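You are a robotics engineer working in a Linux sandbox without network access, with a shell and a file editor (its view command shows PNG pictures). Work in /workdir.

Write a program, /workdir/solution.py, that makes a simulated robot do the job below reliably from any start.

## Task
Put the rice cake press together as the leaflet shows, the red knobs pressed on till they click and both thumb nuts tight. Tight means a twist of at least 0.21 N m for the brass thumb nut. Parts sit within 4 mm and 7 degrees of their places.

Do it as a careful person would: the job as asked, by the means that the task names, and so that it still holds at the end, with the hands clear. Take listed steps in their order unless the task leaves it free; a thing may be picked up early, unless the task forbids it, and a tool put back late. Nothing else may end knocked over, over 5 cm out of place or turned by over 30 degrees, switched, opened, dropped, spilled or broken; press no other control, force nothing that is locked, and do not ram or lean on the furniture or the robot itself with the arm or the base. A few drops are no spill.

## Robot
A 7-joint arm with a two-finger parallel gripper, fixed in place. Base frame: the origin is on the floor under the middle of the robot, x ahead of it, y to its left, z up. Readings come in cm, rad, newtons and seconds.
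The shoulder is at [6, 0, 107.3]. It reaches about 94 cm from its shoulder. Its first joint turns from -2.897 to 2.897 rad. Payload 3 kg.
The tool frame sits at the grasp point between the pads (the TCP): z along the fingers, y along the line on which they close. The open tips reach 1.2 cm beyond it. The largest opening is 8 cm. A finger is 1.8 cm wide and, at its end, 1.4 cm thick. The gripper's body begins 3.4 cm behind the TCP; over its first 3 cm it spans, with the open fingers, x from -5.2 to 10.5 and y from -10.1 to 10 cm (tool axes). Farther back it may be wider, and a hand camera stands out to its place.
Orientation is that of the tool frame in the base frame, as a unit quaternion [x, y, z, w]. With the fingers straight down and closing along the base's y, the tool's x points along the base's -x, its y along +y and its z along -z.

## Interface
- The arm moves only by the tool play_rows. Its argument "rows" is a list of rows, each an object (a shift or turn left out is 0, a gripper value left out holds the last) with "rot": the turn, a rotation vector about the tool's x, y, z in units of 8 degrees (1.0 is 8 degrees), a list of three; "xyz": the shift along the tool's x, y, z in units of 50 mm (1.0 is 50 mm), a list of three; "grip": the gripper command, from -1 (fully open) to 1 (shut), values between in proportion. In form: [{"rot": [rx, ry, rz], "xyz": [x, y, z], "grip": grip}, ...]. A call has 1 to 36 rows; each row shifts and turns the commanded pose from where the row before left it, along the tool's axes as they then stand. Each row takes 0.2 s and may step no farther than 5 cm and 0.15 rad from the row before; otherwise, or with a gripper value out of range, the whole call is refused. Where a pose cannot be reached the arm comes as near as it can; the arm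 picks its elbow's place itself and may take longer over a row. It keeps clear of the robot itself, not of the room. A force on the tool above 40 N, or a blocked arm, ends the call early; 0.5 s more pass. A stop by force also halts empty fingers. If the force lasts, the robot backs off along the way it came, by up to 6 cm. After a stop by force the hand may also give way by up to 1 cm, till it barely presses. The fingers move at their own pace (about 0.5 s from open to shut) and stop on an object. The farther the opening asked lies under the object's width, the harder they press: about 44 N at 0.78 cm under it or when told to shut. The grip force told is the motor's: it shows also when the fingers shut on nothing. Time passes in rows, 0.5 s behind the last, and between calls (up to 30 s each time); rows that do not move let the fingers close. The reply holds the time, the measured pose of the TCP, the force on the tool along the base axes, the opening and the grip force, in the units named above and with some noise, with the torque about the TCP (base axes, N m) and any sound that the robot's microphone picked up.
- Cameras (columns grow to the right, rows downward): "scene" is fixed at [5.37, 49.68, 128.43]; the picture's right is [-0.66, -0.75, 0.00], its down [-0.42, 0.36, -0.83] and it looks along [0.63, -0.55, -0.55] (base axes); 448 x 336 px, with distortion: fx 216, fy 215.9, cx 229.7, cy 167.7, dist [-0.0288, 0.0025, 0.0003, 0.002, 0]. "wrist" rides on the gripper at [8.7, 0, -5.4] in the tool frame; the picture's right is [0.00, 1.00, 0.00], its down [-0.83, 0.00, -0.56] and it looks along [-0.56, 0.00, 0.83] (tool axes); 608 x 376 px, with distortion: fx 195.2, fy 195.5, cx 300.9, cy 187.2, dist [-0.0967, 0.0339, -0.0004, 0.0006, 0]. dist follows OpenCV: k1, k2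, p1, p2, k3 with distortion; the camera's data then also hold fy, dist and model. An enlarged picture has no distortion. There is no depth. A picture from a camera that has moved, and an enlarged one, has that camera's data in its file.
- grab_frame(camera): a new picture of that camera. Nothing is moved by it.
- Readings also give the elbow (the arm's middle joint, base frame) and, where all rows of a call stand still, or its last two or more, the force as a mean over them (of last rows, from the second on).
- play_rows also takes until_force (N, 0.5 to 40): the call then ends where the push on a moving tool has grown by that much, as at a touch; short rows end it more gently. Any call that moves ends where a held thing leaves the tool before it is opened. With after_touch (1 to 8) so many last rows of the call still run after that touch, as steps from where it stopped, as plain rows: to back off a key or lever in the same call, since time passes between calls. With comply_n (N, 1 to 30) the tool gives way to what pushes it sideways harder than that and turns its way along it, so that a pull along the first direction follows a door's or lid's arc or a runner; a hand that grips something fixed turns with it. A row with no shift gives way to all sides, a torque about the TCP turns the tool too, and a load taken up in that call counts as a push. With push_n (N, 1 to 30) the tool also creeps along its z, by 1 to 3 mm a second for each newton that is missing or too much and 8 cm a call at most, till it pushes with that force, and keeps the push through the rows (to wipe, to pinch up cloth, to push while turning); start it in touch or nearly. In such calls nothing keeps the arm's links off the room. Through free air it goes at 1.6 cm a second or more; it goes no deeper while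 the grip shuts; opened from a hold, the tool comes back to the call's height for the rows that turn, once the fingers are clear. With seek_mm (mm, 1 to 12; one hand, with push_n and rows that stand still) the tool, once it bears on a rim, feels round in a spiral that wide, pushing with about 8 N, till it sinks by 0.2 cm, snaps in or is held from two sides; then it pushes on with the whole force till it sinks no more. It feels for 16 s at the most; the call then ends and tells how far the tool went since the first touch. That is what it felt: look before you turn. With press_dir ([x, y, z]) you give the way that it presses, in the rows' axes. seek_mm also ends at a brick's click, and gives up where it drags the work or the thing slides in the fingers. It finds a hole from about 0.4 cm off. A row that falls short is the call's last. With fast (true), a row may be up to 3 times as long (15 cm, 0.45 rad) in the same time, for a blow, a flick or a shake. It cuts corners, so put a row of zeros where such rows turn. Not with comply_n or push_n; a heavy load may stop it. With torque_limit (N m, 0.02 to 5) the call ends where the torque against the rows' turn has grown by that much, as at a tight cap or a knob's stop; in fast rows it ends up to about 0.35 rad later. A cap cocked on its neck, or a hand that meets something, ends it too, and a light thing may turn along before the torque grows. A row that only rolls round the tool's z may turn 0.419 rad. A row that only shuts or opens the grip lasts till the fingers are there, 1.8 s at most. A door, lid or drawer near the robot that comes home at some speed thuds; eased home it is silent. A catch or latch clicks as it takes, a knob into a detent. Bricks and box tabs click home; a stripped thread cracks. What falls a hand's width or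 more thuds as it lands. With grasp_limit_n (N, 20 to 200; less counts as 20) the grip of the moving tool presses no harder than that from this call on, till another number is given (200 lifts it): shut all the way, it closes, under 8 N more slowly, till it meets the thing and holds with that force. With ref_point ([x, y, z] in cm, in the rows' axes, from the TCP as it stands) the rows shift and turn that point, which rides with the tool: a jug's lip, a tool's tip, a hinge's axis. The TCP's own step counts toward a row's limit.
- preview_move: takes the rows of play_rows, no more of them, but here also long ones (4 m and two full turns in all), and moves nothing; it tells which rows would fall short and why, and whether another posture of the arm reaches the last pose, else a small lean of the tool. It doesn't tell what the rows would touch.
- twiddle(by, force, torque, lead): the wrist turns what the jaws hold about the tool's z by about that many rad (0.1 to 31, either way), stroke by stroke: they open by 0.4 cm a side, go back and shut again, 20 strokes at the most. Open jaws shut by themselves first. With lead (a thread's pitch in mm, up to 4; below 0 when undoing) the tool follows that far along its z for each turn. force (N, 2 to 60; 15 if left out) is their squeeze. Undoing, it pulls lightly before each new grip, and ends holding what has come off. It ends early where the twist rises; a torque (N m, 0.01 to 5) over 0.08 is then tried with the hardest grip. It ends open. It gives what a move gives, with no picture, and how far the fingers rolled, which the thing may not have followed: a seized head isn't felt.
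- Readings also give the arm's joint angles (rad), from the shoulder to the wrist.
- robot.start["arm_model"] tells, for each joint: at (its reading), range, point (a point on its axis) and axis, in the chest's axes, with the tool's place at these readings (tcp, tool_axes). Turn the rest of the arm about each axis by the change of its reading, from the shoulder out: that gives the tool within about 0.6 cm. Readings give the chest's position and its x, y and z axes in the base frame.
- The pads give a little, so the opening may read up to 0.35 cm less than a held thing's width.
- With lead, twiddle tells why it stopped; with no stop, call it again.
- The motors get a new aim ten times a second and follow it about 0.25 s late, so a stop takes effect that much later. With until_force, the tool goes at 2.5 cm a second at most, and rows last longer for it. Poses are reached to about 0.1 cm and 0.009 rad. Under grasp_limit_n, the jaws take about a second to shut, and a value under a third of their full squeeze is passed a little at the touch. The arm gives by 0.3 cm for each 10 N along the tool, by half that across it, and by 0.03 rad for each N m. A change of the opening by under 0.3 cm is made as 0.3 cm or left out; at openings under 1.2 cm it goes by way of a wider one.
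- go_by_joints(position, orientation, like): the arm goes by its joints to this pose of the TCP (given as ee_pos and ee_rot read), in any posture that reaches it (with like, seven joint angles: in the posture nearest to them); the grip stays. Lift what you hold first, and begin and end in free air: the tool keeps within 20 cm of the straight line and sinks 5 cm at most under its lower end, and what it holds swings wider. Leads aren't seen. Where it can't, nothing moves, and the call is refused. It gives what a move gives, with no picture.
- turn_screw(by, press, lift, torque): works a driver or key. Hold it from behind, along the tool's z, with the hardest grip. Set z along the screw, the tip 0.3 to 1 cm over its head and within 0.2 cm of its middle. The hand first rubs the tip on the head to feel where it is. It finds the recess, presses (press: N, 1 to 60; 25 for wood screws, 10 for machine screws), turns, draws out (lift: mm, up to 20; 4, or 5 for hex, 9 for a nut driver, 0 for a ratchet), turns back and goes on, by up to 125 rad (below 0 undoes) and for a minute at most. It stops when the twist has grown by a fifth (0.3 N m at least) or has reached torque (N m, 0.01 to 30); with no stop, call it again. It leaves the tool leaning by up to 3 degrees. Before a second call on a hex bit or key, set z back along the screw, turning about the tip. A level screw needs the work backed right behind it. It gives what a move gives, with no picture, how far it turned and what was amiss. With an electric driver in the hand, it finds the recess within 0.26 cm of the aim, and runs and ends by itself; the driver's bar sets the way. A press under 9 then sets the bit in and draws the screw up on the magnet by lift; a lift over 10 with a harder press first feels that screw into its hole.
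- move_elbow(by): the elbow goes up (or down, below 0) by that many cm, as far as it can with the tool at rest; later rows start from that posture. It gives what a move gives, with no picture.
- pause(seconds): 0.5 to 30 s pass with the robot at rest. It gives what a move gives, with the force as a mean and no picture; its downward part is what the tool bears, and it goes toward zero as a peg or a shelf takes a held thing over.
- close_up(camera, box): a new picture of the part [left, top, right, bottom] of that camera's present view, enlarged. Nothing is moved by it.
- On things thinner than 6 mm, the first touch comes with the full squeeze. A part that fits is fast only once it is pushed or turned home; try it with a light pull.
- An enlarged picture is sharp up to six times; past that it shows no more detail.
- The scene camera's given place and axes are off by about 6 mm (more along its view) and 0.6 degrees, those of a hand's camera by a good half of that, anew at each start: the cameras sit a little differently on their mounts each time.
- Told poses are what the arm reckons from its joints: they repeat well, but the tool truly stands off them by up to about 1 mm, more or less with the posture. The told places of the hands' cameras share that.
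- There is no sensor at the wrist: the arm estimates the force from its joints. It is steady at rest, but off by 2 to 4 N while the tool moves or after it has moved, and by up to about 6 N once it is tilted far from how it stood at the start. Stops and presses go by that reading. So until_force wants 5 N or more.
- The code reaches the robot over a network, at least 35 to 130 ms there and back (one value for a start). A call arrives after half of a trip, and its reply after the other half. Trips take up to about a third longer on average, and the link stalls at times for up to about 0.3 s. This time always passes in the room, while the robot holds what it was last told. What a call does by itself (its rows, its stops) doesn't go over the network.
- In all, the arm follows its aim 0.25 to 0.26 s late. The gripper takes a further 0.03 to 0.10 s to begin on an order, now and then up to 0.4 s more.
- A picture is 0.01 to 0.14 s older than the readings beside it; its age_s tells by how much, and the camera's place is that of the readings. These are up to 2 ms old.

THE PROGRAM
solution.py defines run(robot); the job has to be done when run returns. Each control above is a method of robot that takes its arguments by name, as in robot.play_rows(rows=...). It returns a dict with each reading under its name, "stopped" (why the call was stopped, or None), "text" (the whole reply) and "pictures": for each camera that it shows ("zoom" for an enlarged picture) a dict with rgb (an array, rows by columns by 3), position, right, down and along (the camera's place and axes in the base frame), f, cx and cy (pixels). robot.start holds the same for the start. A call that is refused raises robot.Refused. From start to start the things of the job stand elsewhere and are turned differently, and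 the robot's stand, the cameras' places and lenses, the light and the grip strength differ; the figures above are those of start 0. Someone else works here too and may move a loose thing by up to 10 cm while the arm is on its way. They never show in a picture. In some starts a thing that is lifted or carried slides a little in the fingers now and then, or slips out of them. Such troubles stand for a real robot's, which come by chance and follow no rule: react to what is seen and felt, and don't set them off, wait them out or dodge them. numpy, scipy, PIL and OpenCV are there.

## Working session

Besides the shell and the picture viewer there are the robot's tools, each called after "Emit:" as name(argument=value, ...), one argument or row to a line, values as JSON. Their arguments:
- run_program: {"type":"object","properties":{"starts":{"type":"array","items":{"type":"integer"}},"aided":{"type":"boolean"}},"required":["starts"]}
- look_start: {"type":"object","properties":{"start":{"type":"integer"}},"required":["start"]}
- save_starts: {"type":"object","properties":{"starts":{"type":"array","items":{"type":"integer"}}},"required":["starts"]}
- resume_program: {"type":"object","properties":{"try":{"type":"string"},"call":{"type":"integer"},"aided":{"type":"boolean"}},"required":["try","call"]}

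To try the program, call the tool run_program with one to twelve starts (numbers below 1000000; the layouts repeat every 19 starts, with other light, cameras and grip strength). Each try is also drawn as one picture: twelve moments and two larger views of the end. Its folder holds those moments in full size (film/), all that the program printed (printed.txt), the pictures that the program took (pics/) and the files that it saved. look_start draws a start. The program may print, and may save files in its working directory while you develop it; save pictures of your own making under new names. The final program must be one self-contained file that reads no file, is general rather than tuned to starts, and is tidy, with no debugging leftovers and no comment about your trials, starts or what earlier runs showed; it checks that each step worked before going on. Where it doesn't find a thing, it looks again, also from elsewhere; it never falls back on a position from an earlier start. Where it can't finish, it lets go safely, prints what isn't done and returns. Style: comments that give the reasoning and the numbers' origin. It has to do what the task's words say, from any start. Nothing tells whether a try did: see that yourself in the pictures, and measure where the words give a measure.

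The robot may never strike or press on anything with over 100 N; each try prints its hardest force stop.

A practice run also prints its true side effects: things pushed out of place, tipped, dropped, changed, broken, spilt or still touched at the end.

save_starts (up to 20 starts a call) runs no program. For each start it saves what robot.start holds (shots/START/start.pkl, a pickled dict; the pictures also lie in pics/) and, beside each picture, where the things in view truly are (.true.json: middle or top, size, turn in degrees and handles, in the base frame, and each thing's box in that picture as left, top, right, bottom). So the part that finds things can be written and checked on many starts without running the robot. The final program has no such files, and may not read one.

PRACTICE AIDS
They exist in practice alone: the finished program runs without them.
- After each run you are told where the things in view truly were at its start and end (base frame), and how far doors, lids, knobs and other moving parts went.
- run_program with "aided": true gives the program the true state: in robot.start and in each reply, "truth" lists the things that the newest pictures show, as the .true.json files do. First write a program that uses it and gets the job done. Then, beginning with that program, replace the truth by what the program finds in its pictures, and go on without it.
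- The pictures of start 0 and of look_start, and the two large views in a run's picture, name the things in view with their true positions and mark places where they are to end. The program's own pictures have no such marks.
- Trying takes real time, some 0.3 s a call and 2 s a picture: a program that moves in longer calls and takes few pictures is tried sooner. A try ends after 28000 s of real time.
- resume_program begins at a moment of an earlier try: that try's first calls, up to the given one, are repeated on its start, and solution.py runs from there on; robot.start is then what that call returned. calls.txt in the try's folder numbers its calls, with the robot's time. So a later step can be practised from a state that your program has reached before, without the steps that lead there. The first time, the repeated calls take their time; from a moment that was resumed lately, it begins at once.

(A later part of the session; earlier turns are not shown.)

```bash
cd /workdir; cat src/60_arm.py src/70_scout.py
```

```text
# ---------------------------------------------------------------- the arm and its camera

class Trouble(Exception):
    """A step did not go as planned; it can be tried again after a new look."""


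SHORT = "the arm fell short"


def line(start, goal, step, least=1):
    """Poses on the straight way from one pose to another, a row apart."""
    turn = (start.turn.inv() * goal.turn).as_rotvec()
    count = max(least, int(np.ceil(max(np.linalg.norm(goal.place - start.place) / step, np.linalg.norm(turn) / 0.12))))
    return [Pose(start.place + f * (goal.place - start.place), start.turn * Rotation.from_rotvec(f * turn))
            for f in np.arange(1, count + 1) / count]


def swing(start, goal):
    """Poses on a way round the shoulder, on which the last joint stays within its range."""
    ends = np.array([[azimuth(p.place), flat_distance(p.place, SHOULDER), p.place[2], twist(p)] for p in (start, goal)])
    leans = [about_z(-p.yaw) * p.turn for p in (start, goal)]
    lean = (leans[0].inv() * leans[1]).as_rotvec()
    change = ends[1] - ends[0]
    length = np.linalg.norm([np.radians(change[0]) * ends[:, 1].max(), change[1], change[2]])
    count = max(1, int(np.ceil(max(length / 3.5, (np.radians(abs(change[0] + change[3])) + np.linalg.norm(lean)) / 0.13))))
    poses = []
    for f in np.arange(count + 1) / count:
        around, out, z, twisted = ends[0] + f * change
        poses.append(Pose(at_height(SHOULDER + out * heading(around), z),
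                          about_z(around + twisted) * leans[0] * Rotation.from_rotvec(f * lean)))
    return poses


class Arm:
    """Moves the tool. Each move is reckoned from the pose last read, so no error adds up."""

    def __init__(self, robot, room):
        self.robot, self.room = robot, room
        self.load = None                    # the thing in the fingers
        self.hold = None                    # its pose in the tool frame
        self.width = 0.0                    # and its width between the pads
        self.heard = ""
        self.stalled = False                # whether the last twiddle ended at a rising twist
        self.read(robot.start)

    def read(self, reply):
        self.reply = reply
        self.pose = Pose(reply["ee_pos"], Rotation.from_quat(reply["ee_rot"]))
        self.opening = float(reply["grip_width"])
        self.heard += f" {reply.get('heard', '')}"
        log_reply(reply)  #dbg
        return reply["stopped"]

    def follow(self, poses, rest=0, opening=None, **options):
        """Goes through the poses, a row each, and rests; returns why it was stopped, or None."""
        way = [self.pose]
        for goal in poses + [poses[-1] if poses else self.pose] * rest:
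            way += line(way[-1], goal, 4.8)
        steps = [a.inv() * b for a, b in zip(way, way[1:])]
        rows = [{"xyz": (step.place / 5).tolist(), "rot": (step.turn.as_rotvec(degrees=True) / 8).tolist()} for step in steps]
        if opening is not None:
            rows[0]["grip"] = float(np.clip(1 - opening / 4, -1, 1))
        for first in range(0, len(rows), 36):
            stopped = self.read(self.robot.play_rows(rows=rows[first:first + 36], **options))
            if stopped:
                return stopped
            if poses and np.linalg.norm(self.pose.place - way[min(first + 36, len(rows))].place) > 0.8:
                return SHORT
        return None

    def grip(self, opening):
        self.follow([], rest=3, opening=opening)

    def holding(self):
        return self.opening > self.width - 0.45

    def check(self, stopped):
        """Raises if the load is gone or a free move was stopped."""
        if self.load is not None and not self.holding():
            raise Trouble(f"the {self.load.kind} slipped out")
        if stopped:
            raise Trouble(f"a move was stopped: {stopped}")

    def move(self, goal, step=3.0, rest=0, **options):
        self.check(self.follow(line(self.pose, goal, step), rest, **options))

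    def rise(self, by, step=1.0):
        self.move(self.pose.shifted(by * UP), step)

    def push(self, force, rows, **options):
        """Presses straight down with this force for so many rows."""
        self.follow([], rest=rows, push_n=force, press_dir=self.pose.turn.inv().apply(-UP).tolist(), **options)
        self.check(None)

    def stir(self, radius, by):
        """Sinks by so much while it goes round three times at this radius; takes back what it could not sink."""
        start = self.pose
        self.follow([start.shifted(radius * min(5 * f, 1.0, 12 * (1 - f)) * heading(1080 * f) - by * f * UP)
                     for f in np.arange(1, 35) / 34], rest=2)
        self.check(None)
        held = self.pose.place[2] - start.place[2] + by
        if held > 0.15:
            self.rise(held)

    def twiddle(self, **options):
        self.stalled = bool(self.read(self.robot.twiddle(**options)))

    def back_out(self, by=2.0):
        """Goes slowly straight up, off whatever the hand or its load is on or next to."""
        for _ in range(10):
            self.follow(line(self.pose, within_reach(self.pose.shifted(by * UP)), 0.5))
            if self.gaps([self.pose])[0] > 0.5:
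                break

    def gaps(self, poses, opening=None):
        """The room left round the hand, its fingers and its load at these poses."""
        boxes = HAND + finger_boxes(self.opening if opening is None else opening)
        if self.load is not None:
            points = self.hold.apply(SHELLS[self.load.kind])
            boxes.append((points.min(0), points.max(0)))
        return self.room.without([self.load]).gaps(poses, boxes)

    def route(self, goal, opening):
        """Up, across and down, no higher than it takes to pass everything by 1.5 cm.

        Keeping low spares a part a long fall if it slips.
        """
        way = swing(self.pose, goal)
        # Where the way begins or ends close to something, it need not keep farther off than that.
        spare = np.clip(self.gaps([self.pose, goal], opening).min() - 0.1, 0.3, 1.5) if len(way) < 4 else 1.5
        floor = min(self.pose.place[2], goal.place[2])
        while True:
            across = [within_reach(Pose(at_height(p.place, max(p.place[2], floor)), p.turn)) for p in way]
            easy = floor > TABLE + 25 or max(abs(wrist_angles(pose)[1]) for pose in across) < 45
            if floor > LEAFLET_TOP + 12 or easy and self.gaps(across, opening).min() > spare:
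                break
            floor += 1.5
        ends = [line(a, b, 3.0) if np.linalg.norm(a.place - b.place) > 0.01 else []
                for a, b in ((self.pose, across[0]), (across[-1], goal))]
        log("travel", goal.place, round(twist(goal)), round(goal.tilt), "floor", round(floor, 1), "q", np.array(self.reply["joint angles"]))  #dbg
        # A row of rest at each corner keeps the arm from cutting it.
        return ends[0] + ends[0][-1:] + across[1:] + across[-1:] * bool(ends[1]) + ends[1]

    def unwind(self):
        """Brings the elbow back into the upright plane through the hand, if it has swung out of it.

        The first and third joints can wind against each other until one is at its end. The move by
        joints may sink by 5 cm, so it is made well over the leaflet's top.
        """
        if abs(self.reply["joint angles"][2]) < 0.9:
            return
        log("UNWIND", np.array(self.reply["joint angles"]))  #dbg
        height = max(self.pose.place[2], LEAFLET_TOP + 12.0)
        self.follow(line(self.pose, within_reach(Pose(at_height(self.pose.place, height), self.pose.turn), 3.0), 3.0))
        around, twisted = azimuth(self.pose.place), np.clip(twist(self.pose), -60.0, 150.0)
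        if self.pose.place[2] > LEAFLET_TOP + 6.0:
            self.check(self.read(self.robot.go_by_joints(
                position=at_height(SHOULDER + 50.0 * heading(around), height).tolist(),
                orientation=hand_down(around + twisted).as_quat().tolist(),
                like=[float(np.radians(around)), 0.1, 0.0, 1.7, 0.0, 1.3, float(-np.radians(twisted))])))
        log("UNWOUND", np.array(self.reply["joint angles"]), self.pose.place, twisted)  #dbg

    def travel(self, goal, rest=0, opening=None):
        for _ in range(3):
            if self.load is None or _:
                self.unwind()
            stopped = self.follow(self.route(goal, max(self.opening, opening or 0.0)), rest, opening)
            if stopped != SHORT:
                break
            log("SHORT", self.reply["text"].replace("\n", " | "))  #dbg
            self.read(self.robot.move_elbow(by=20.0))
        self.check(stopped)

    def settle(self, goal, probes=((0.0, 0.0, 0.0),), within=0.03):
        """Creeps to a pose until the `probes` (tool frame) lie `within` their places, seen from above.

        The joints stick and then jump by some 0.5 mm, so this takes a few tries.
        """
        aim = self.pose.place
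        for attempt in range(12):
            miss = np.linalg.norm((self.pose.apply(probes) - goal.apply(probes))[:, :2], axis=1).max()
            if miss < within * (1 + attempt / 10) and abs(self.pose.place[2] - goal.place[2]) < 0.12:
                break
            share = 1.0 if miss > 0.15 else 0.6
            step = self.pose.inv() * goal
            aim = aim + share * (goal.place - self.pose.place)
            self.move(self.pose.nudged(share * np.append(step.place, step.turn.as_rotvec())), rest=1)
            if np.linalg.norm(aim - self.pose.place) > 0.25:        # it is held; more would only strain it
                self.move(self.pose.shifted(self.pose.place - aim), rest=1)
                log("HELD")  #dbg
                break
        log("settled", attempt, round(miss, 3))  #dbg

    def lower(self, z, step=0.1, force=7.0, up=UP):
        """Goes down along `up` until the TCP is at `z` or meets something; returns what is left of the way."""
        if self.pose.place[2] > z:
            self.follow(line(self.pose, self.pose.shifted((z - self.pose.place[2]) / up[2] * up), step), until_force=force)
            self.check(None)
        return self.pose.place[2] - z


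class Eye:
    """The hand camera. The arm has to be at rest for a picture, which is up to 0.14 s old."""

    # as told: it looks at the fingers at 34.2 degrees
    TOLD = Pose([8.66, 0.0, -5.37], Rotation.from_euler("zy", [90.0, -34.2], degrees=True))

    def __init__(self, robot, arm):
        self.robot, self.arm = robot, arm
        self.lens = robot.start["pictures"]["wrist"]
        self.mount = self.TOLD
        self.wood = wood_colour(self.lens["rgb"])

    def view(self, picture):
        # The picture gives the hand's turn more finely than the readings do.
        tool = Pose(self.arm.pose.place, (told_pose(picture) * self.TOLD.inv()).turn)
        return View(picture, tool * self.mount, self.wood, tool)

    def part(self, box):
        return self.view(self.robot.close_up(camera="wrist", box=[float(b) for b in box])["pictures"]["zoom"])

    def between(self):
        """An enlarged picture of what is between and under the fingers."""
        return self.part([140, 60, 464, 345] if self.arm.opening > 4.5 else [190, 60, 414, 345])

    def whole(self):
        return self.view(self.robot.grab_frame(camera="wrist")["pictures"]["wrist"])

    def on(self, points, margin=1.0):
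        """An enlarged picture that holds these points with a margin, as far as the camera sees them."""
        lens = View(self.lens, self.arm.pose * self.mount, self.wood)
        points = (np.reshape(points, (-1, 1, 3)) + margin * np.vstack([np.eye(3), -np.eye(3)])).reshape(-1, 3)
        size = np.array(lens.image.shape[1::-1], float)
        pixels = np.clip(lens.project(points), 0, size)
        half = size / 2 * np.clip((np.ptp(pixels, axis=0) / size).max(), 1 / 6, 0.75)
        middle = np.clip((pixels.min(0) + pixels.max(0)) / 2, half, size - half)
        return self.part([*(middle - half), *(middle + half)])

    def above(self, place, turn, height):
        """The tool's pose that puts the camera `height` over a place."""
        return Pose(place + height * UP - turn.apply(self.mount.place), turn)


# ---------------------------------------------------------------- keeping track of the table

class Scout:
    """Finds the parts, and finds them again when they have been moved."""

    def __init__(self, robot, arm, eye, room):
        self.robot, self.arm, self.eye, self.room = robot, arm, eye, room
        self.base = None
        self.explored = False
        self.surveys = 0
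        self.bench = None                   # where the plate lay at first, with y away from the robot
        self.lost = {}                      # for each kind of part, the place where one was last seen or held

    def find_plate(self):
        """Looks for the green plate in the first pictures, then in a sweep round the robot."""
        def views():
            yield self.eye.view(self.robot.start["pictures"]["wrist"])
            scene = self.robot.start["pictures"]["scene"]
            yield View(scene, told_pose(scene), wood_colour(scene["rgb"]))
            for around in (20, -30, 70, -80, 120):
                self.arm.travel(Pose(at_height(SHOULDER + 50 * heading(around), 108), hand_down(around, -5)), rest=2)
                yield self.eye.whole()

        for view in views():
            guesses = slab_guesses(Plan([view], SHOULDER, TABLE + 1, 95, 0.3), "plate")
            if guesses:
                place = guesses[0].place
                return standing(place, wrap(guesses[0].yaw, azimuth(place) - 180, 180))
        raise Trouble("the green plate is nowhere to be seen")

    def overview(self):
        """Pictures of the whole bench from 42 cm up, over the leaflet's top; each time from a little elsewhere."""
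        shift = (0.0, 7.0, -7.0)[self.surveys % 3]
        self.surveys += 1
        turn = hand_down(self.bench.yaw + 180, -24)
        places = [self.bench.apply([x + shift, 5.0 - shift, 0.0]) for x in (-50, -28, -6, 16, 38)]
        if flat_distance(places[-1], self.arm.pose.place) < flat_distance(places[0], self.arm.pose.place):
            places.reverse()
        views = []
        for place in places:
            self.arm.travel(within_reach(self.eye.above(place, turn, 42.0), 2.0), rest=2)
            views.append(self.eye.part([114, 8, 494, 243]))     # all above the fingers, 44 degrees each way
        keep("overview", views)  #dbg
        return views

    def find_slab(self, views, plan, kind, known=()):
        """The pose of a flat part that lies on the table, or None."""
        guesses = [guess for guess in slab_guesses(plan, kind) if depth_in(self.room.table, guess.place) > 0]
        # Edges agree less until the camera is calibrated, and the top bar's are faint.
        least = 0.2 if self.eye.mount is Eye.TOLD or kind == "top bar" else 0.55
        pose = best_fit(views, kind, [*guesses, *known], least)
        return None if pose is None else standing(pose.place, wrap(pose.yaw, self.bench.yaw - 90, 180))

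    def map_table(self, views):
        """Notes the table, the base, the bars and the leaflet."""
        room = self.room
        plan = Plan(views, self.bench.place, TABLE + 1.1, 70, 0.15)
        room.table = find_table(plan)
        poses = {kind: self.find_slab(views, plan, kind) for kind in ("base", "plate", "press bar", "top bar")}
        if poses["base"] is None or poses["plate"] is None:
            raise Trouble("the base and the plate are not both to be seen")
        room.things = [Thing(kind, pose) for kind, pose in poses.items() if pose is not None]
        self.base = room.things[0]
        plan = Plan(views, self.bench.place, TABLE, 75, 0.25)
        room.leaflet, room.clutter = find_leaflet(plan, self.base.pose, room.table), find_clutter(plan)
        log("leaflet", [(self.base.pose.inv().apply(p.place), round(p.yaw - self.base.pose.yaw), round(w)) for p, w in [room.leaflet] * (room.leaflet is not None)])  #dbg

    def calibrate(self, more_views):
        """The camera sits some millimetres off its told place; the parts have less than one of play."""
        plate = self.room.loose("plate")[0]
        views = []
        # Turning the hand all round shows the camera's shift; two heights and tilts tell its lean
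        # from that, and both ends of the plate its turn about the fingers.
        for x, twisted, tilt, height in ((13, 165, -10, 20), (-13, 120, -25, 30), (13, 70, 0, 24),
                                         (-13, 20, 5, 20), (13, -30, -25, 30), (-13, -75, -10, 24)):
            place = plate.pose.apply([x, 0.0, 1.0])
            self.arm.travel(self.clear_of_all(self.eye.above(place, hand_down(azimuth(place) + twisted, tilt), height)),
                            rest=2)
            views.append(self.eye.part([152, 0, 456, 188]))
        keep("cal", views)  #dbg
        mount, pose, support = calibrate(views, self.eye.mount, plate.pose)
        log("mount", (self.eye.TOLD.inv() * mount).place * 10, (self.eye.TOLD.inv() * mount).turn.as_rotvec() * 1e3, support)  #dbg
        if support < 0.6:
            raise Trouble("the pictures of the plate do not agree")
        self.eye.mount, plate.pose = mount, pose
        for view in more_views:
            view.camera = view.tool * mount

    def explore(self):
        self.bench = self.find_plate()
        views = self.overview()
        self.map_table(views)
        self.calibrate(views)
        self.map_table(views)
        self.notice(views, 45.0)
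        self.explored = True
        log("found", [(t.kind, round(t.score, 2)) for t in self.room.things])  #dbg

    def survey(self):
        """Looks over the whole bench again, and closely at each part that is not seen where it was."""
        room = self.room
        views = self.overview()
        plan = Plan(views, self.bench.place, TABLE + 1.1, 70, 0.15)
        self.check_press(self.find_slab(views, plan, "base", [self.base.pose]))
        room.things = [thing for thing in room.things if not thing.fallen]      # they are sought anew
        before = {thing: thing.pose.place for kind in STEPS for thing in room.loose(kind)}
        for thing in before:
            thing.score = 0.0
        for kind in ("plate", "press bar", "top bar"):
            for thing in room.loose(kind):
                pose = self.find_slab(views, plan, kind, [thing.pose])
                if pose is not None:
                    thing.pose, thing.score = pose, 1.0
        self.notice(views, 45.0)
        for thing in [thing for kind in STEPS for thing in room.loose(kind)]:
            if thing not in before or thing.score == 0 or flat_distance(thing.pose.place, before[thing]) > 1.0:
                self.inspect(thing)
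        for kind in STEPS:
            self.hunt(kind, views)

    def check_press(self, seen):
        """If the base seems to have moved, its posts decide; the parts on it hide much of its outline."""
        known = self.base.pose
        if seen is None or np.abs(seen.apply(POSTS) - known.apply(POSTS)).max() < 0.8:
            return
        for pose in (known, seen):
            self.move_press(pose)
            try:
                return self.measure_posts(hand_down(wrap(pose.yaw, azimuth(pose.place) - 45, 180), -15))
            except Trouble:
                self.move_press(known)

    def hunt(self, kind, views):
        """Looks for the missing parts of a kind at the likeliest places, last where one was lost."""
        room, lost = self.room, self.lost.get(kind)

        def missing():
            return sum(thing.kind == kind for thing in room.things) < len(STEPS[kind][0])

        if missing():
            places = suspects(room, views, kind)
            places.sort(key=lambda found: (0 if lost is None else flat_distance(found[0].place, lost.place) / 100) - found[1])
            log("suspects", kind, [(p.place[:2].round(), round(p.yaw), round(s, 2)) for p, s in places])  #dbg
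            for pose in [pose for pose, _ in places[:5]] + [lost] * (lost is not None):
                if missing():
                    room.things.append(Thing(kind, standing(at_height(pose.place, TABLE), pose.yaw)))
                    self.inspect(room.things[-1])
            if lost is not None and missing():
                self.lost[kind] = lost

    def look_round(self, place, margin):
        """Enlarged pictures of a place from four sides, some 30 degrees from the upright."""
        views, yaw = [], azimuth(place) + 90
        for out, left in ((-1, -1), (1, -1), (1, 1), (-1, 1)):
            eye = place + 9.0 * (out * heading(yaw - 90) + left * heading(yaw))
            pose = self.eye.above(eye, hand_down(yaw, -20 - 10 * left), 17.0 + margin / 2)
            self.arm.travel(self.clear_of_all(pose), rest=2, opening=8.0)
            views.append(self.eye.on(place, margin))
        return views

    def inspect(self, thing):
        """Measures a loose part however it lies. Returns whether it is there; if not, it is struck off."""
        room, kind = self.room, thing.kind
        middle = middle_of(kind, thing.pose)
        views = self.look_round(middle, 20.0 if kind in SLABS else 4.0 + height_of(kind) / 2)
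        keep("inspect " + kind, views)  #dbg
        others = [other for other in room.things if other.kind == kind and other is not thing]
        press = cKDTree(np.vstack([other.points() for other in room.things if other.fitted])[:, :2])
        on_press = press.query(thing.points()[:, :2])[0].min() < 2.0
        for level in (0.0, 4.0, 8.0, 12.0)[:4 if on_press else 1]:
            floor = standing(at_height(middle, TABLE + level), bearing(thing.pose.axis(0)))
            pose, support = find_fallen(views, kind, floor, others)
            log("inspect", kind, middle.round(1), level, "->", middle_of(kind, pose), "lean", round(np.degrees(np.arccos(pose.axis(2)[2]))), round(support, 2))  #dbg
            if support > 0.57:              # the leaflet's lines come to 0.53, a half-hidden part to 0.6
                break
        else:
            self.lose(thing)
            return False
        thing.pose, thing.score = pose, support
        foot = TABLE + SLABS["holder"][2] * (kind == "tube" and pose.place[2] > TABLE + 0.6)
        thing.fallen = bool(pose.axis(2)[2] < 0.98 or thing.points()[:, 2].max() > foot + height_of(kind) + 0.45)
        if not thing.fallen:
            thing.pose = standing(at_height(middle_of(kind, pose), foot), bearing(pose.axis(0)))
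        return True

    def lose(self, thing):
        self.room.things.remove(thing)
        self.lost[thing.kind] = thing.pose

    def clear_of_all(self, pose, away=UP):
        """The pose, raised and drawn in until the hand is within reach and 2 cm from everything."""
        while self.arm.gaps([within_reach(pose, 1.0)])[0] < 2.0:
            pose = pose.shifted(away)
        return within_reach(pose, 1.0)

    def notice(self, views, half, middle=None):
        """Brings the loose round parts up to date with what these views show."""
        room = self.room
        for kind, (count, _, _) in ROUND.items():
            if sum(thing.kind == kind and thing.fitted for thing in room.things) == count:
                continue
            foot = TABLE + SLABS["holder"][2] * (kind == "tube")
            sights = []
            for view in views:
                def possible(top):
                    return depth_in(room.table, top) > -3 and not room.hides(top, view.place)

                sights += [(flat_distance(place, view.place) / (view.place[2] - foot), Thing(kind, standing(place), score))
                           for place, score in find_round(view, kind, foot, view.place if middle is None else middle, half, possible)]
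            seen = []
            for _, thing in sorted(sights, key=lambda sight: sight[0]):         # the steepest view places it best
                if all(flat_distance(thing.pose.place, other.pose.place) > 2.0 for other in seen):
                    seen.append(thing)
            log("seen", kind, [(self.bench.inv().apply(t.pose.place)[:2].round(), round(t.score, 2)) for t in seen])  #dbg
            self.merge(kind, seen, views)
        # The holder is known by the two tubes on its pegs.
        for a, b in itertools.combinations([thing.pose.place for thing in room.loose("tube")], 2):
            if abs(flat_distance(a, b) - 6.0) < 0.7:
                room.things = room.without(room.loose("holder")).things
                room.things.append(Thing("holder", standing(at_height((a + b) / 2, TABLE), bearing(b - a))))

    def merge(self, kind, seen, views):
        """Takes in new sightings. If the parts then are too many, those that these views miss have gone."""
        room = self.room
        unseen = [thing for thing in room.loose(kind) if thing is not self.arm.load]
        for new in seen:
            old = min(unseen, key=lambda thing: flat_distance(thing.pose.place, new.pose.place), default=None)
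            if any(thing.fallen and flat_distance(middle_of(kind, thing.pose), new.pose.place) < 4.0 for thing in unseen):
                continue
            if old is not None and flat_distance(old.pose.place, new.pose.place) < 2.0:
                old.pose, old.score = standing(at_height(new.pose.place, old.pose.place[2])), new.score
                unseen.remove(old)
            else:
                room.things.append(new)

        extra = sum(thing.kind == kind for thing in room.things) - ROUND[kind][0]
        missed = [thing for thing in unseen if not thing.fallen and any(view.shows(thing.pose.place) for view in views)]
        for thing in sorted(missed, key=lambda thing: thing.score)[:max(extra, 0)]:
            room.things.remove(thing)

    def locate(self, thing, grasp):
        """Looks at a loose part and its surroundings from over its grasp, and measures where it is."""
        kind, top = thing.kind, thing.pose.place + height_of(thing.kind) * UP
        if thing.fallen:
            if not self.inspect(thing):
                raise Trouble(f"the {kind} is not where it was")
            return
        if kind in SLABS:                   # a bar has to lie along the picture's long side
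            pose = self.eye.above(top, hand_down(wrap(thing.pose.yaw + 90, azimuth(top) - 90, 180), -20), 28.0)
        else:
            pose = Pose(top + 18.0 * UP, hand_down(grasp.yaw, np.clip(grasp.tilt, -22, 0)))
        self.arm.travel(self.clear_of_all(pose), rest=2, opening=8.0)
        view = self.eye.on(thing.points(), 11.0)
        keep("locate " + kind, [view])  #dbg
        self.notice([view], 16.0, top)
        if kind in SLABS:
            pose = self.find_slab([view], Plan([view], top, TABLE + 1.1, 30, 0.12), kind)
            if pose is None:
                raise Trouble(f"the {kind} is not where it was")
            thing.pose = pose
        if thing not in self.room.things:
            raise Trouble(f"the {kind} is not where it was")
        pose, support = fit([view], kind, thing.pose, (0, 1, 5) if kind in SLABS else (0, 1), shifts_in(X, Y, 0.6, 0.05))
        log("located", kind, pose.place, round(pose.yaw, 2), round(support, 2))  #dbg
        if support < (0.3 if kind in ("top bar", "tube") else 0.45):        # these two have faint edges
            self.lose(thing)
            raise Trouble(f"the {kind} is not where it was")
        thing.pose = pose

    def measure(self, feature, pose, turn, aside=np.zeros(3)):
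        """Looks down on a feature of the press; returns where it is."""
        height = {"cup": 1.0, "pin": 7.4}.get(feature) or height_of(feature)
        top = pose.place + height * UP
        # The picture ends 10 degrees behind the fingers' direction, so a hand that leans forward stands back.
        hand = Pose(top, turn)
        sight = UP - np.tan(np.radians(max(hand.tilt + 3.0, 0.0))) * heading(hand.yaw)
        self.arm.travel(self.clear_of_all(self.eye.above(top + aside + 12.0 * sight, turn, 0.0), sight), rest=2)
        view = self.eye.on(top, 3.6 if feature in ("cup", "ring") else 1.9)
        # A wide search may be drawn down a post's shank, so a narrow one is made as well.
        found, support = max((fit([view], feature, pose, (0, 1), shifts_in(X, Y, half, 0.04)) for half in (0.2, 0.5, 1.2)),
                             key=lambda found: found[1])
        log("measured", feature, found.place, (found.place - pose.place)[:2], round(support, 2), "from", (view.place - top).round(1))  #dbg
        if support < (0.3 if feature in ("cup", "ring") else 0.5):          # they are many-sided, so a circle fits less
            raise Trouble(f"a {feature} of the press is not where it was")
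        return found

    def measure_posts(self, turn):
        """Places the base by the tips of its posts. The look goes past the side of a bar in the hand."""
        base = self.base
        ends = sorted(POST_X, key=lambda x: flat_distance(base.pose.apply([x, 0, 0]), self.arm.pose.place))
        # The camera is 12 cm over the post and about 5.3 cm over the bar, whose side it passes by 1.4 cm.
        aside = -(self.arm.width / 2 + 1.4) * 12.0 / 5.3 * base.pose.axis(1) * (self.arm.load is not None)
        tips = {x: self.measure("post", base.pose * Pose([x, 0, 0]), turn, aside).place for x in ends}
        left, right = (tips[x] for x in POST_X)
        log("posts apart", round(flat_distance(left, right), 3))  #dbg
        if abs(flat_distance(left, right) - 2 * POST_X[1]) > 0.15:
            raise Trouble("the posts' places do not agree")
        self.move_press(standing((left + right) / 2, bearing(right - left)))

    def move_press(self, pose):
        """Notes a new pose of the base and of all that is fitted to it."""
        change = pose * self.base.pose.inv()
        for thing in self.room.things:
            if thing.fitted:
                thing.pose = change * thing.pose
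```

```bash
cd /workdir; sed -n 1,330p src/80_job.py
```

```text
# ---------------------------------------------------------------- handling parts

class Hands:
    """Takes parts up and sets them down."""

    def __init__(self, arm, eye, scout):
        self.arm, self.eye, self.scout, self.room = arm, eye, scout, arm.room
        self.sight = None                   # where in the tool frame the camera last saw the load
        self.idle_drags = 0                 # drags in a row that moved nothing; after each, another way is tried

    def take(self, thing, choose):
        """Looks at a loose part and picks it up by the grasp that `choose` gives for what is seen."""
        arm, kind = self.arm, thing.kind
        planned, before = choose(), thing.pose.place
        self.scout.locate(thing, planned)
        grasp = choose()
        if grasp is None:
            # Where there was only just room, a millimetre of the closer look decides it the other way.
            if flat_distance(thing.pose.place, before) > 0.3:
                raise Trouble(f"the hand has no room at the {kind}")
            grasp = planned.shifted(thing.pose.place - before)
        log("grasp", kind, round(twist(grasp)), round(grasp.tilt), round(span(grasp), 1))  #dbg
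        self.close_on(thing, grasp)
        arm.rise(4.0 if kind == "tube" else 1.5)                # off its peg, or off the table

    def close_on(self, thing, grasp):
        """Comes down on a part and grips it."""
        arm, kind = self.arm, thing.kind
        # A part looks the same when turned about its axis, so its frame is made to match the hand's.
        if kind in REVERSIBLE and grasp.axis(2) @ thing.pose.axis(2) > 0.01:
            thing.pose = turned_over(kind, thing.pose)
        thing.pose = spun(thing.pose, grasp.axis(1))
        tips = grasp.place[2] - tips_under(grasp.tilt)
        width, opening = width_of(kind, None if thing.fallen else tips - thing.pose.place[2]), gape(kind)
        if kind in SLABS:                   # each finger halves the gap to the next bar
            opening = width + np.clip(self.room.without([thing]).gaps([grasp], finger_boxes(width), arm=False)[0], 0.25, 0.8)
        # With the tips just over the part, a last look tells whether it is still there.
        up = UP - grasp.axis(1)[2] * grasp.axis(1)
        near = thing.points()[np.linalg.norm(thing.points() - grasp.place, axis=1) < 6.0]
        over = grasp.shifted((near[:, 2].max() - tips + 0.5) / up[2] * up)
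        arm.travel(over, rest=2, opening=opening)
        ways = (1,) if kind in SLABS or thing.fallen else (0, 1)        # a bar's ends are out of the picture
        shifts = shifts_in(thing.pose.axis(0) * (0 in ways), thing.pose.axis(1), 0.5, 0.05)
        pose, support = fit([self.eye.between()], "fallen " + kind if thing.fallen else kind, thing.pose, ways, shifts)
        log("last look", (thing.pose.inv() * pose).place, round(support, 2))  #dbg
        if support < 0.3 or flat_distance(pose.place, thing.pose.place) > 0.3:
            raise Trouble(f"the {kind} has moved")
        arm.settle(over, within=0.08)
        if arm.lower(grasp.place[2], 0.3, 8.0, up) > 0.25:
            raise Trouble(f"the fingers met something on the way to the {kind}")
        arm.settle(grasp, within=0.06)
        arm.grip(0.0)
        log("gripped", kind, arm.opening, arm.reply["finger_force"])  #dbg
        if not -0.4 < arm.opening - width < 0.3:
            raise Trouble(f"the fingers did not close on the {kind}")
        # The pads have centred the part and turned it parallel to themselves.
        hold = arm.pose.inv() * thing.pose
        arm.load, arm.width = thing, width
        arm.hold = Pose(hold.place * [1, 0, 1], Rotation.from_rotvec(hold.turn.as_rotvec() * Y))
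        if not thing.fallen:
            self.sight = self.see_load(arm.hold)

    def see_load(self, hold):
        """The pose in the tool frame at which the camera sees the part in the fingers."""
        view = self.eye.between()
        expected = view.tool * hold
        pose, support = fit_upright(view, self.arm.load.kind, expected, -1.3, 0.6)
        change = expected.inv() * pose  #dbg
        log("hold", self.arm.load.kind, change.place, change.turn.as_rotvec(degrees=True)[1].round(1), round(support, 2), self.arm.opening, "SLID" * int(abs(change.place[2]) > 0.2))  #dbg
        return view.tool.inv() * pose if support > 0.3 else hold

    def check_hold(self):
        """Sees how the part has slid or pivoted in the fingers since the last look, and allows for it."""
        sight = self.see_load(self.sight)
        change = self.sight.inv() * sight
        self.arm.hold, self.sight = self.arm.hold * Pose(change.place * [1, 0, 1], change.turn), sight

    def free_spots(self, later):
        """Places for the part in the hand, the nearer and more open the sooner."""
        thing, bench = self.arm.load, self.scout.bench
        room, kind = self.room.without([thing]), thing.kind
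        others = cKDTree(np.vstack([room.points(), later.points()])[:, :2])
        spots = []
        for x, y, yaw in itertools.product(range(-51, 52, 3), range(-21, 28, 3), (0, 45, 90, 135) if kind in SLABS else (0,)):
            spot = bench * standing([x, y, 0.0], yaw)
            outline = spot.apply(SHELLS[kind][::5] * [1, 1, 0])
            free = min(others.query(outline[:, :2])[0].min(), room.leaflet_gap(outline).min() - 3.0)
            if free > (1.8 if kind in SLABS else 3.3) and 40 < flat_distance(spot.place, SHOULDER) < 78 and \
                    min(depth_in(room.table, point) for point in outline) > (1.5 if kind in SLABS else 4.5):
                spots.append((flat_distance(spot.place, self.arm.pose.place) - 6 * min(free, 10.0), spot))
        return [spot for _, spot in sorted(spots, key=lambda spot: spot[0])]

    def set_aside(self, later):
        """Stands the part in the hand on a free spot, where the hand also has room in the room `later`."""
        arm, thing = self.arm, self.arm.load
        room, kind = self.room.without([thing]), thing.kind
        if not thing.fallen:
            self.check_hold()
        hold, lean = set_down(kind, arm.hold) if thing.fallen else (arm.hold, 0.0)

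        def allowed(tool):                  # the hand can tilt far over a lying part only if that points away from the robot
            return at_ease(tool) and (lean < 60 or (tool * arm.hold).axis(2) @ heading(azimuth(tool.place)) > 0.9)

        for spot in self.free_spots(later):
            tool, mark = best_pose(room, kind, spot, hold, twist(arm.pose), allowed)
            if mark > 0 and all(best_pose(r, kind, spot, hold_for(kind, 0))[1] > (kind not in SLABS) for r in (room, later)) \
                    and (lean < 60 or fallen_grasp(room, Thing(kind, tool * arm.hold), 60.0) is not None):
                break
        else:
            raise Trouble("there is no free spot on the table")
        if thing.fallen:                    # the hand is carried upright, and tilted only over the spot
            arm.travel(self.scout.clear_of_all(Pose(tool.place, hand_down(tool.yaw))))
        arm.travel(tool.shifted(1.0 * UP), rest=1)
        left = arm.lower(tool.place[2] - (0.6 if thing.fallen else 0.1))
        log("aside", kind, spot.place, round(left, 2), "tilt", round(tool.tilt), round(arm.pose.tilt), "lean", round(lean), "q", np.array(arm.reply["joint angles"]))  #dbg
        self.let_go()
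        thing.pose = standing(spot.place, tool.yaw)
        arm.rise(max(height_of(kind) - TIPS[kind] + 0.8, 2.0), 0.6)
        if thing.fallen and not self.scout.inspect(thing):
            raise Trouble(f"the {kind} has rolled away")

    def drag(self, thing):
        """Draws a part that cannot be gripped toward the open, with shut fingertips on its top."""
        arm, before = self.arm, middle_of(thing.kind, thing.pose)
        drags = list(itertools.islice(drags_for(self.room, thing), 0, 3 * self.idle_drags + 1, 3))
        if not drags:
            raise Trouble(f"the hand cannot get at the {thing.kind}")
        tool, shift = drags[-1]
        arm.travel(tool.shifted(1.0 * UP), rest=1, opening=0.0)
        left = arm.lower(tool.place[2] - 0.8, 0.1, 6.0)
        if left > 0.15:
            stopped = arm.follow(line(arm.pose, arm.pose.shifted(shift), 0.3), push_n=5.0,
                                 press_dir=arm.pose.turn.inv().apply(-UP).tolist())
            log("DRAG", thing.kind, shift, round(left, 2), stopped, arm.pose.place - tool.place, round(tool.tilt))  #dbg
        arm.rise(3.0)
        thing.pose = thing.pose.shifted(shift * 0.7)
        if not self.scout.inspect(thing):
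            raise Trouble(f"the {thing.kind} has rolled away")
        self.idle_drags = (self.idle_drags + 1) * (flat_distance(before, middle_of(thing.kind, thing.pose)) < 1.0)

    def let_go(self):
        thing, self.arm.load = self.arm.load, None
        thing.pose = self.arm.pose * self.arm.hold
        self.arm.grip(gape(thing.kind))


# ---------------------------------------------------------------- the job

# what a round part goes onto, and the height of that thing's foot over the table
TARGETS = {"ring": ("cup", 1.3), "tamper": ("ring", 1.3), "tube": ("post", 0.0), "knob": ("pin", 1.3),
           "nut": ("post", 0.0)}
SEATED = {"tamper": "stem", "nut": "wheel"}     # parts that look different on their seats
PLAY = {"nut": 0.75, "knob": 0.15}              # how far over its seat a nut meets its thread, a knob its catch
LEAD = 1.25                                 # mm, the pitch of the posts' M8 thread
TIGHT = 0.32                                # N m: the 0.21 asked for and the 0.1 that a reading may be off


class Job:
    def __init__(self, robot):
        self.robot = robot
        self.room = Room()
        self.arm = Arm(robot, self.room)
        self.eye = Eye(robot, self.arm)
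        self.scout = Scout(robot, self.arm, self.eye, self.room)
        self.hands = Hands(self.arm, self.eye, self.scout)
        self.due = None                     # the kind of part and the seat that are being worked on
        self.begun = None                   # the part that is on its guide there, but not yet home

    def seat(self, kind, x):
        return self.scout.base.pose * Pose([x, 0.0, STEPS[kind][2]])

    def room_for(self, kind):
        """The room with the press built up to this kind of part, and without the loose parts."""
        room = self.room.without([thing for thing in self.room.things if thing.kind in STEPS])
        for other in list(STEPS)[:list(STEPS).index(kind) + 1]:
            room.things += [Thing(other, self.seat(other, x)) for x in STEPS[other][0]]
        return room

    # ------------------------------------------------------------ getting hold of the next part

    def move_aside(self, thing):
        self.hands.take(thing, lambda: any_grasp(self.room, thing, twist(self.arm.pose)))
        self.hands.set_aside(self.room_for(thing.kind))

    def fetch_early(self):
        """Moves the parts that the growing press would shut in, such as between itself and the leaflet."""
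        for thing in [thing for kind in ROUND for thing in self.room.loose(kind)]:
            if thing not in self.room.things or flat_distance(thing.pose.place, self.scout.base.pose.place) > 32:
                continue
            later = self.room_for(thing.kind)
            for bold in (False, True):
                if any_grasp(later, thing, bold=bold) is not None:
                    break
                if any_grasp(self.room, thing, bold=bold) is not None:
                    log("EARLY", thing.kind, thing.pose.place)  #dbg
                    self.move_aside(thing)
                    break

    def in_the_way(self, thing):
        """A loose part that has to go before the hand can get at this one, or None."""
        near = sorted((other for kind in ROUND for other in self.room.loose(kind) if other is not thing),
                      key=lambda other: flat_distance(other.pose.place, thing.pose.place))[:6]
        for count in (1, 2, 3):
            for group in itertools.combinations(near, count):
                if any_grasp(self.room.without(group), thing) is not None:
                    for other in group:
                        if any_grasp(self.room, other) is not None:
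                            return other
        return None

    def clear(self, things):
        """Gets one of these parts to a better spot, or else what is in its way; failing that, drags one."""
        movable = itertools.chain((thing for thing in things if (thing.kind in ROUND or thing.fallen)
                                   and any_grasp(self.room, thing) is not None), filter(None, map(self.in_the_way, things)))
        thing = next(movable, None)
        log("CLEAR", things[0].kind, thing and thing.kind, thing and thing.pose.place)  #dbg
        if thing is None:
            self.hands.drag(things[self.hands.idle_drags % len(things)])
        else:
            self.move_aside(thing)

    def tidy(self):
        """Stands up the fallen parts. One that is hemmed in can wait until it is due, unless it is near the press."""
        press = cKDTree(np.vstack([thing.points() for thing in self.room.things if thing.fitted])[:, :2])
        for _ in range(8):
            fallen = [thing for thing in self.room.things if thing.fallen and not thing.fitted and
                      (press.query(thing.points()[:, :2])[0].min() < 10.0 or any_grasp(self.room, thing) is not None)]
            if not fallen:
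                return
            self.clear(fallen)

    def crowding(self, kind, seat):
        """The loose part that leaves the hand no room at a seat, or None."""
        def mark(gone):
            return max(best_pose(self.room.without(gone), kind, lowest(kind, seat, again=True), hold_for(kind, tilt))[1]
                       for tilt in tilts_for(kind))

        near = [thing for other in ROUND for thing in self.room.loose(other) if flat_distance(thing.pose.place, seat.place) < 18]
        if kind in SLABS or not near or not mark([]) <= 0 < mark(near):
            return None
        return max(near, key=lambda thing: mark([thing]) - flat_distance(thing.pose.place, seat.place) / 100)

    def fetch(self, kind, x):
        """Picks up a part of this kind so that it can go to its seat, if need be by way of a better spot."""
        room, seat = self.room, self.seat(kind, x)
        for _ in range(6):
            crowding = self.crowding(kind, seat)
            things = [crowding] if crowding else sorted(room.loose(kind), key=lambda thing: flat_distance(thing.pose.place, SHOULDER))
            if not things:
                raise Trouble(f"no {kind} is to be seen")
            for thing in things:
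                if thing.kind == kind and grasp_for_seat(room, thing, seat) is not None:
                    return self.hands.take(thing, lambda: grasp_for_seat(room, thing, seat, twist(self.arm.pose)))
            self.clear(things)
        raise Trouble(f"the hand cannot get at any {kind}")

    # ------------------------------------------------------------ fitting it

    def aim(self, kind, x):
        """Measures the seat of the part in the hand and goes over it; returns the part's pose there."""
        arm, scout = self.arm, self.scout
        seat = self.seat(kind, x)
        tool, mark = best_pose(self.room.without([arm.load]), kind, lowest(kind, seat), arm.hold, twist(arm.pose))
        if tool is None:
            raise Trouble(f"the seat of the {kind} is out of reach")
        if kind in SLABS:
            scout.measure_posts(tool.turn)
            seat = self.seat(kind, x)
            seat = standing(seat.place, wrap(seat.yaw, tool.yaw - 90, 180))
        else:
            feature, foot = TARGETS[kind]
            found = scout.measure(feature, scout.base.pose * Pose([x, 0.0, foot]), tool.turn)
            seat = standing(at_height(found.place, seat.place[2]), tool.yaw)
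        log("aim", kind, round(twist(tool)), round(tool.tilt), round(mark, 2))  #dbg
        self.hands.check_hold()
        arm.travel(self.tool_at(seat, STEPS[kind][1][0] + 1.5), rest=2)
        self.hands.check_hold()
        return seat

    def tool_at(self, seat, level):
        """The tool's pose that has its load over a seat, with its foot `level` over the table."""
        return Pose(at_height(seat.place, TABLE + level), seat.turn) * self.arm.hold.inv()

    def slide(self, z):
        """Lowers the part along what it is on until the TCP is at `z`; returns what is left of the way.

        Rubbing can stop the arm too, so it goes on for as long as it gains ground.
        """
        arm = self.arm
        while arm.pose.place[2] - z > 0.12:
            before = arm.pose.place[2]
            arm.lower(z, 0.4 if before - z > 0.7 else 0.1, 10.0)
            if before - arm.pose.place[2] < 0.1:
                break
        return arm.pose.place[2] - z

    def thread(self, seat, level):
        """Gets the part in the hand onto what it meets `level` over the table; returns whether it is on."""
        arm, kind = self.arm, self.arm.load.kind
        ends = POSTS if kind in SLABS else np.zeros((1, 3))

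        def depth():
            return TABLE + level - (arm.pose * arm.hold).apply(ends)[:, 2].max()

        if depth() > 0.25:
            return True
        over = self.tool_at(seat, level + (0.35 if kind in SLABS else 0.2))
        if self.slide(over.place[2]) < 0.3:
            arm.settle(over, arm.hold.apply(ends), 0.06 if kind in SLABS else 0.03 if kind == "ring" else 0.045)
        arm.lower(self.tool_at(seat, level - (0.6 if kind in SLABS else 0.45)).place[2], 0.07)
        if kind in SLABS:
            # An end that catches is not felt, since the bar pivots between the pads; but it is seen.
            self.hands.check_hold()
            for radius in (0.12, 0.2, 0.3):
                log("thread", kind, level, "depth", round(depth(), 2))  #dbg
                if depth() < 0.25:
                    log("STIR", radius)  #dbg
                    arm.stir(radius, 0.4)
                    self.hands.check_hold()
                else:  #dbg
                    break  #dbg
            bar = arm.pose * arm.hold
            if depth() > 0.25 and np.ptp(bar.apply(ends)[:, 2]) > 0.3:
                arm.move(standing(bar.place, bar.yaw) * arm.hold.inv(), 0.1, rest=1)
        elif depth() < 0.25:
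            log("thread", kind, level, "depth", round(depth(), 2))  #dbg
            arm.push(8.0, 3, seek_mm=3.0)
            log("SOUGHT", kind, (seat.inv() * arm.pose * arm.hold).place, (seat.inv() * arm.pose * arm.hold).turn.as_rotvec(degrees=True), round(depth(), 2))  #dbg
```

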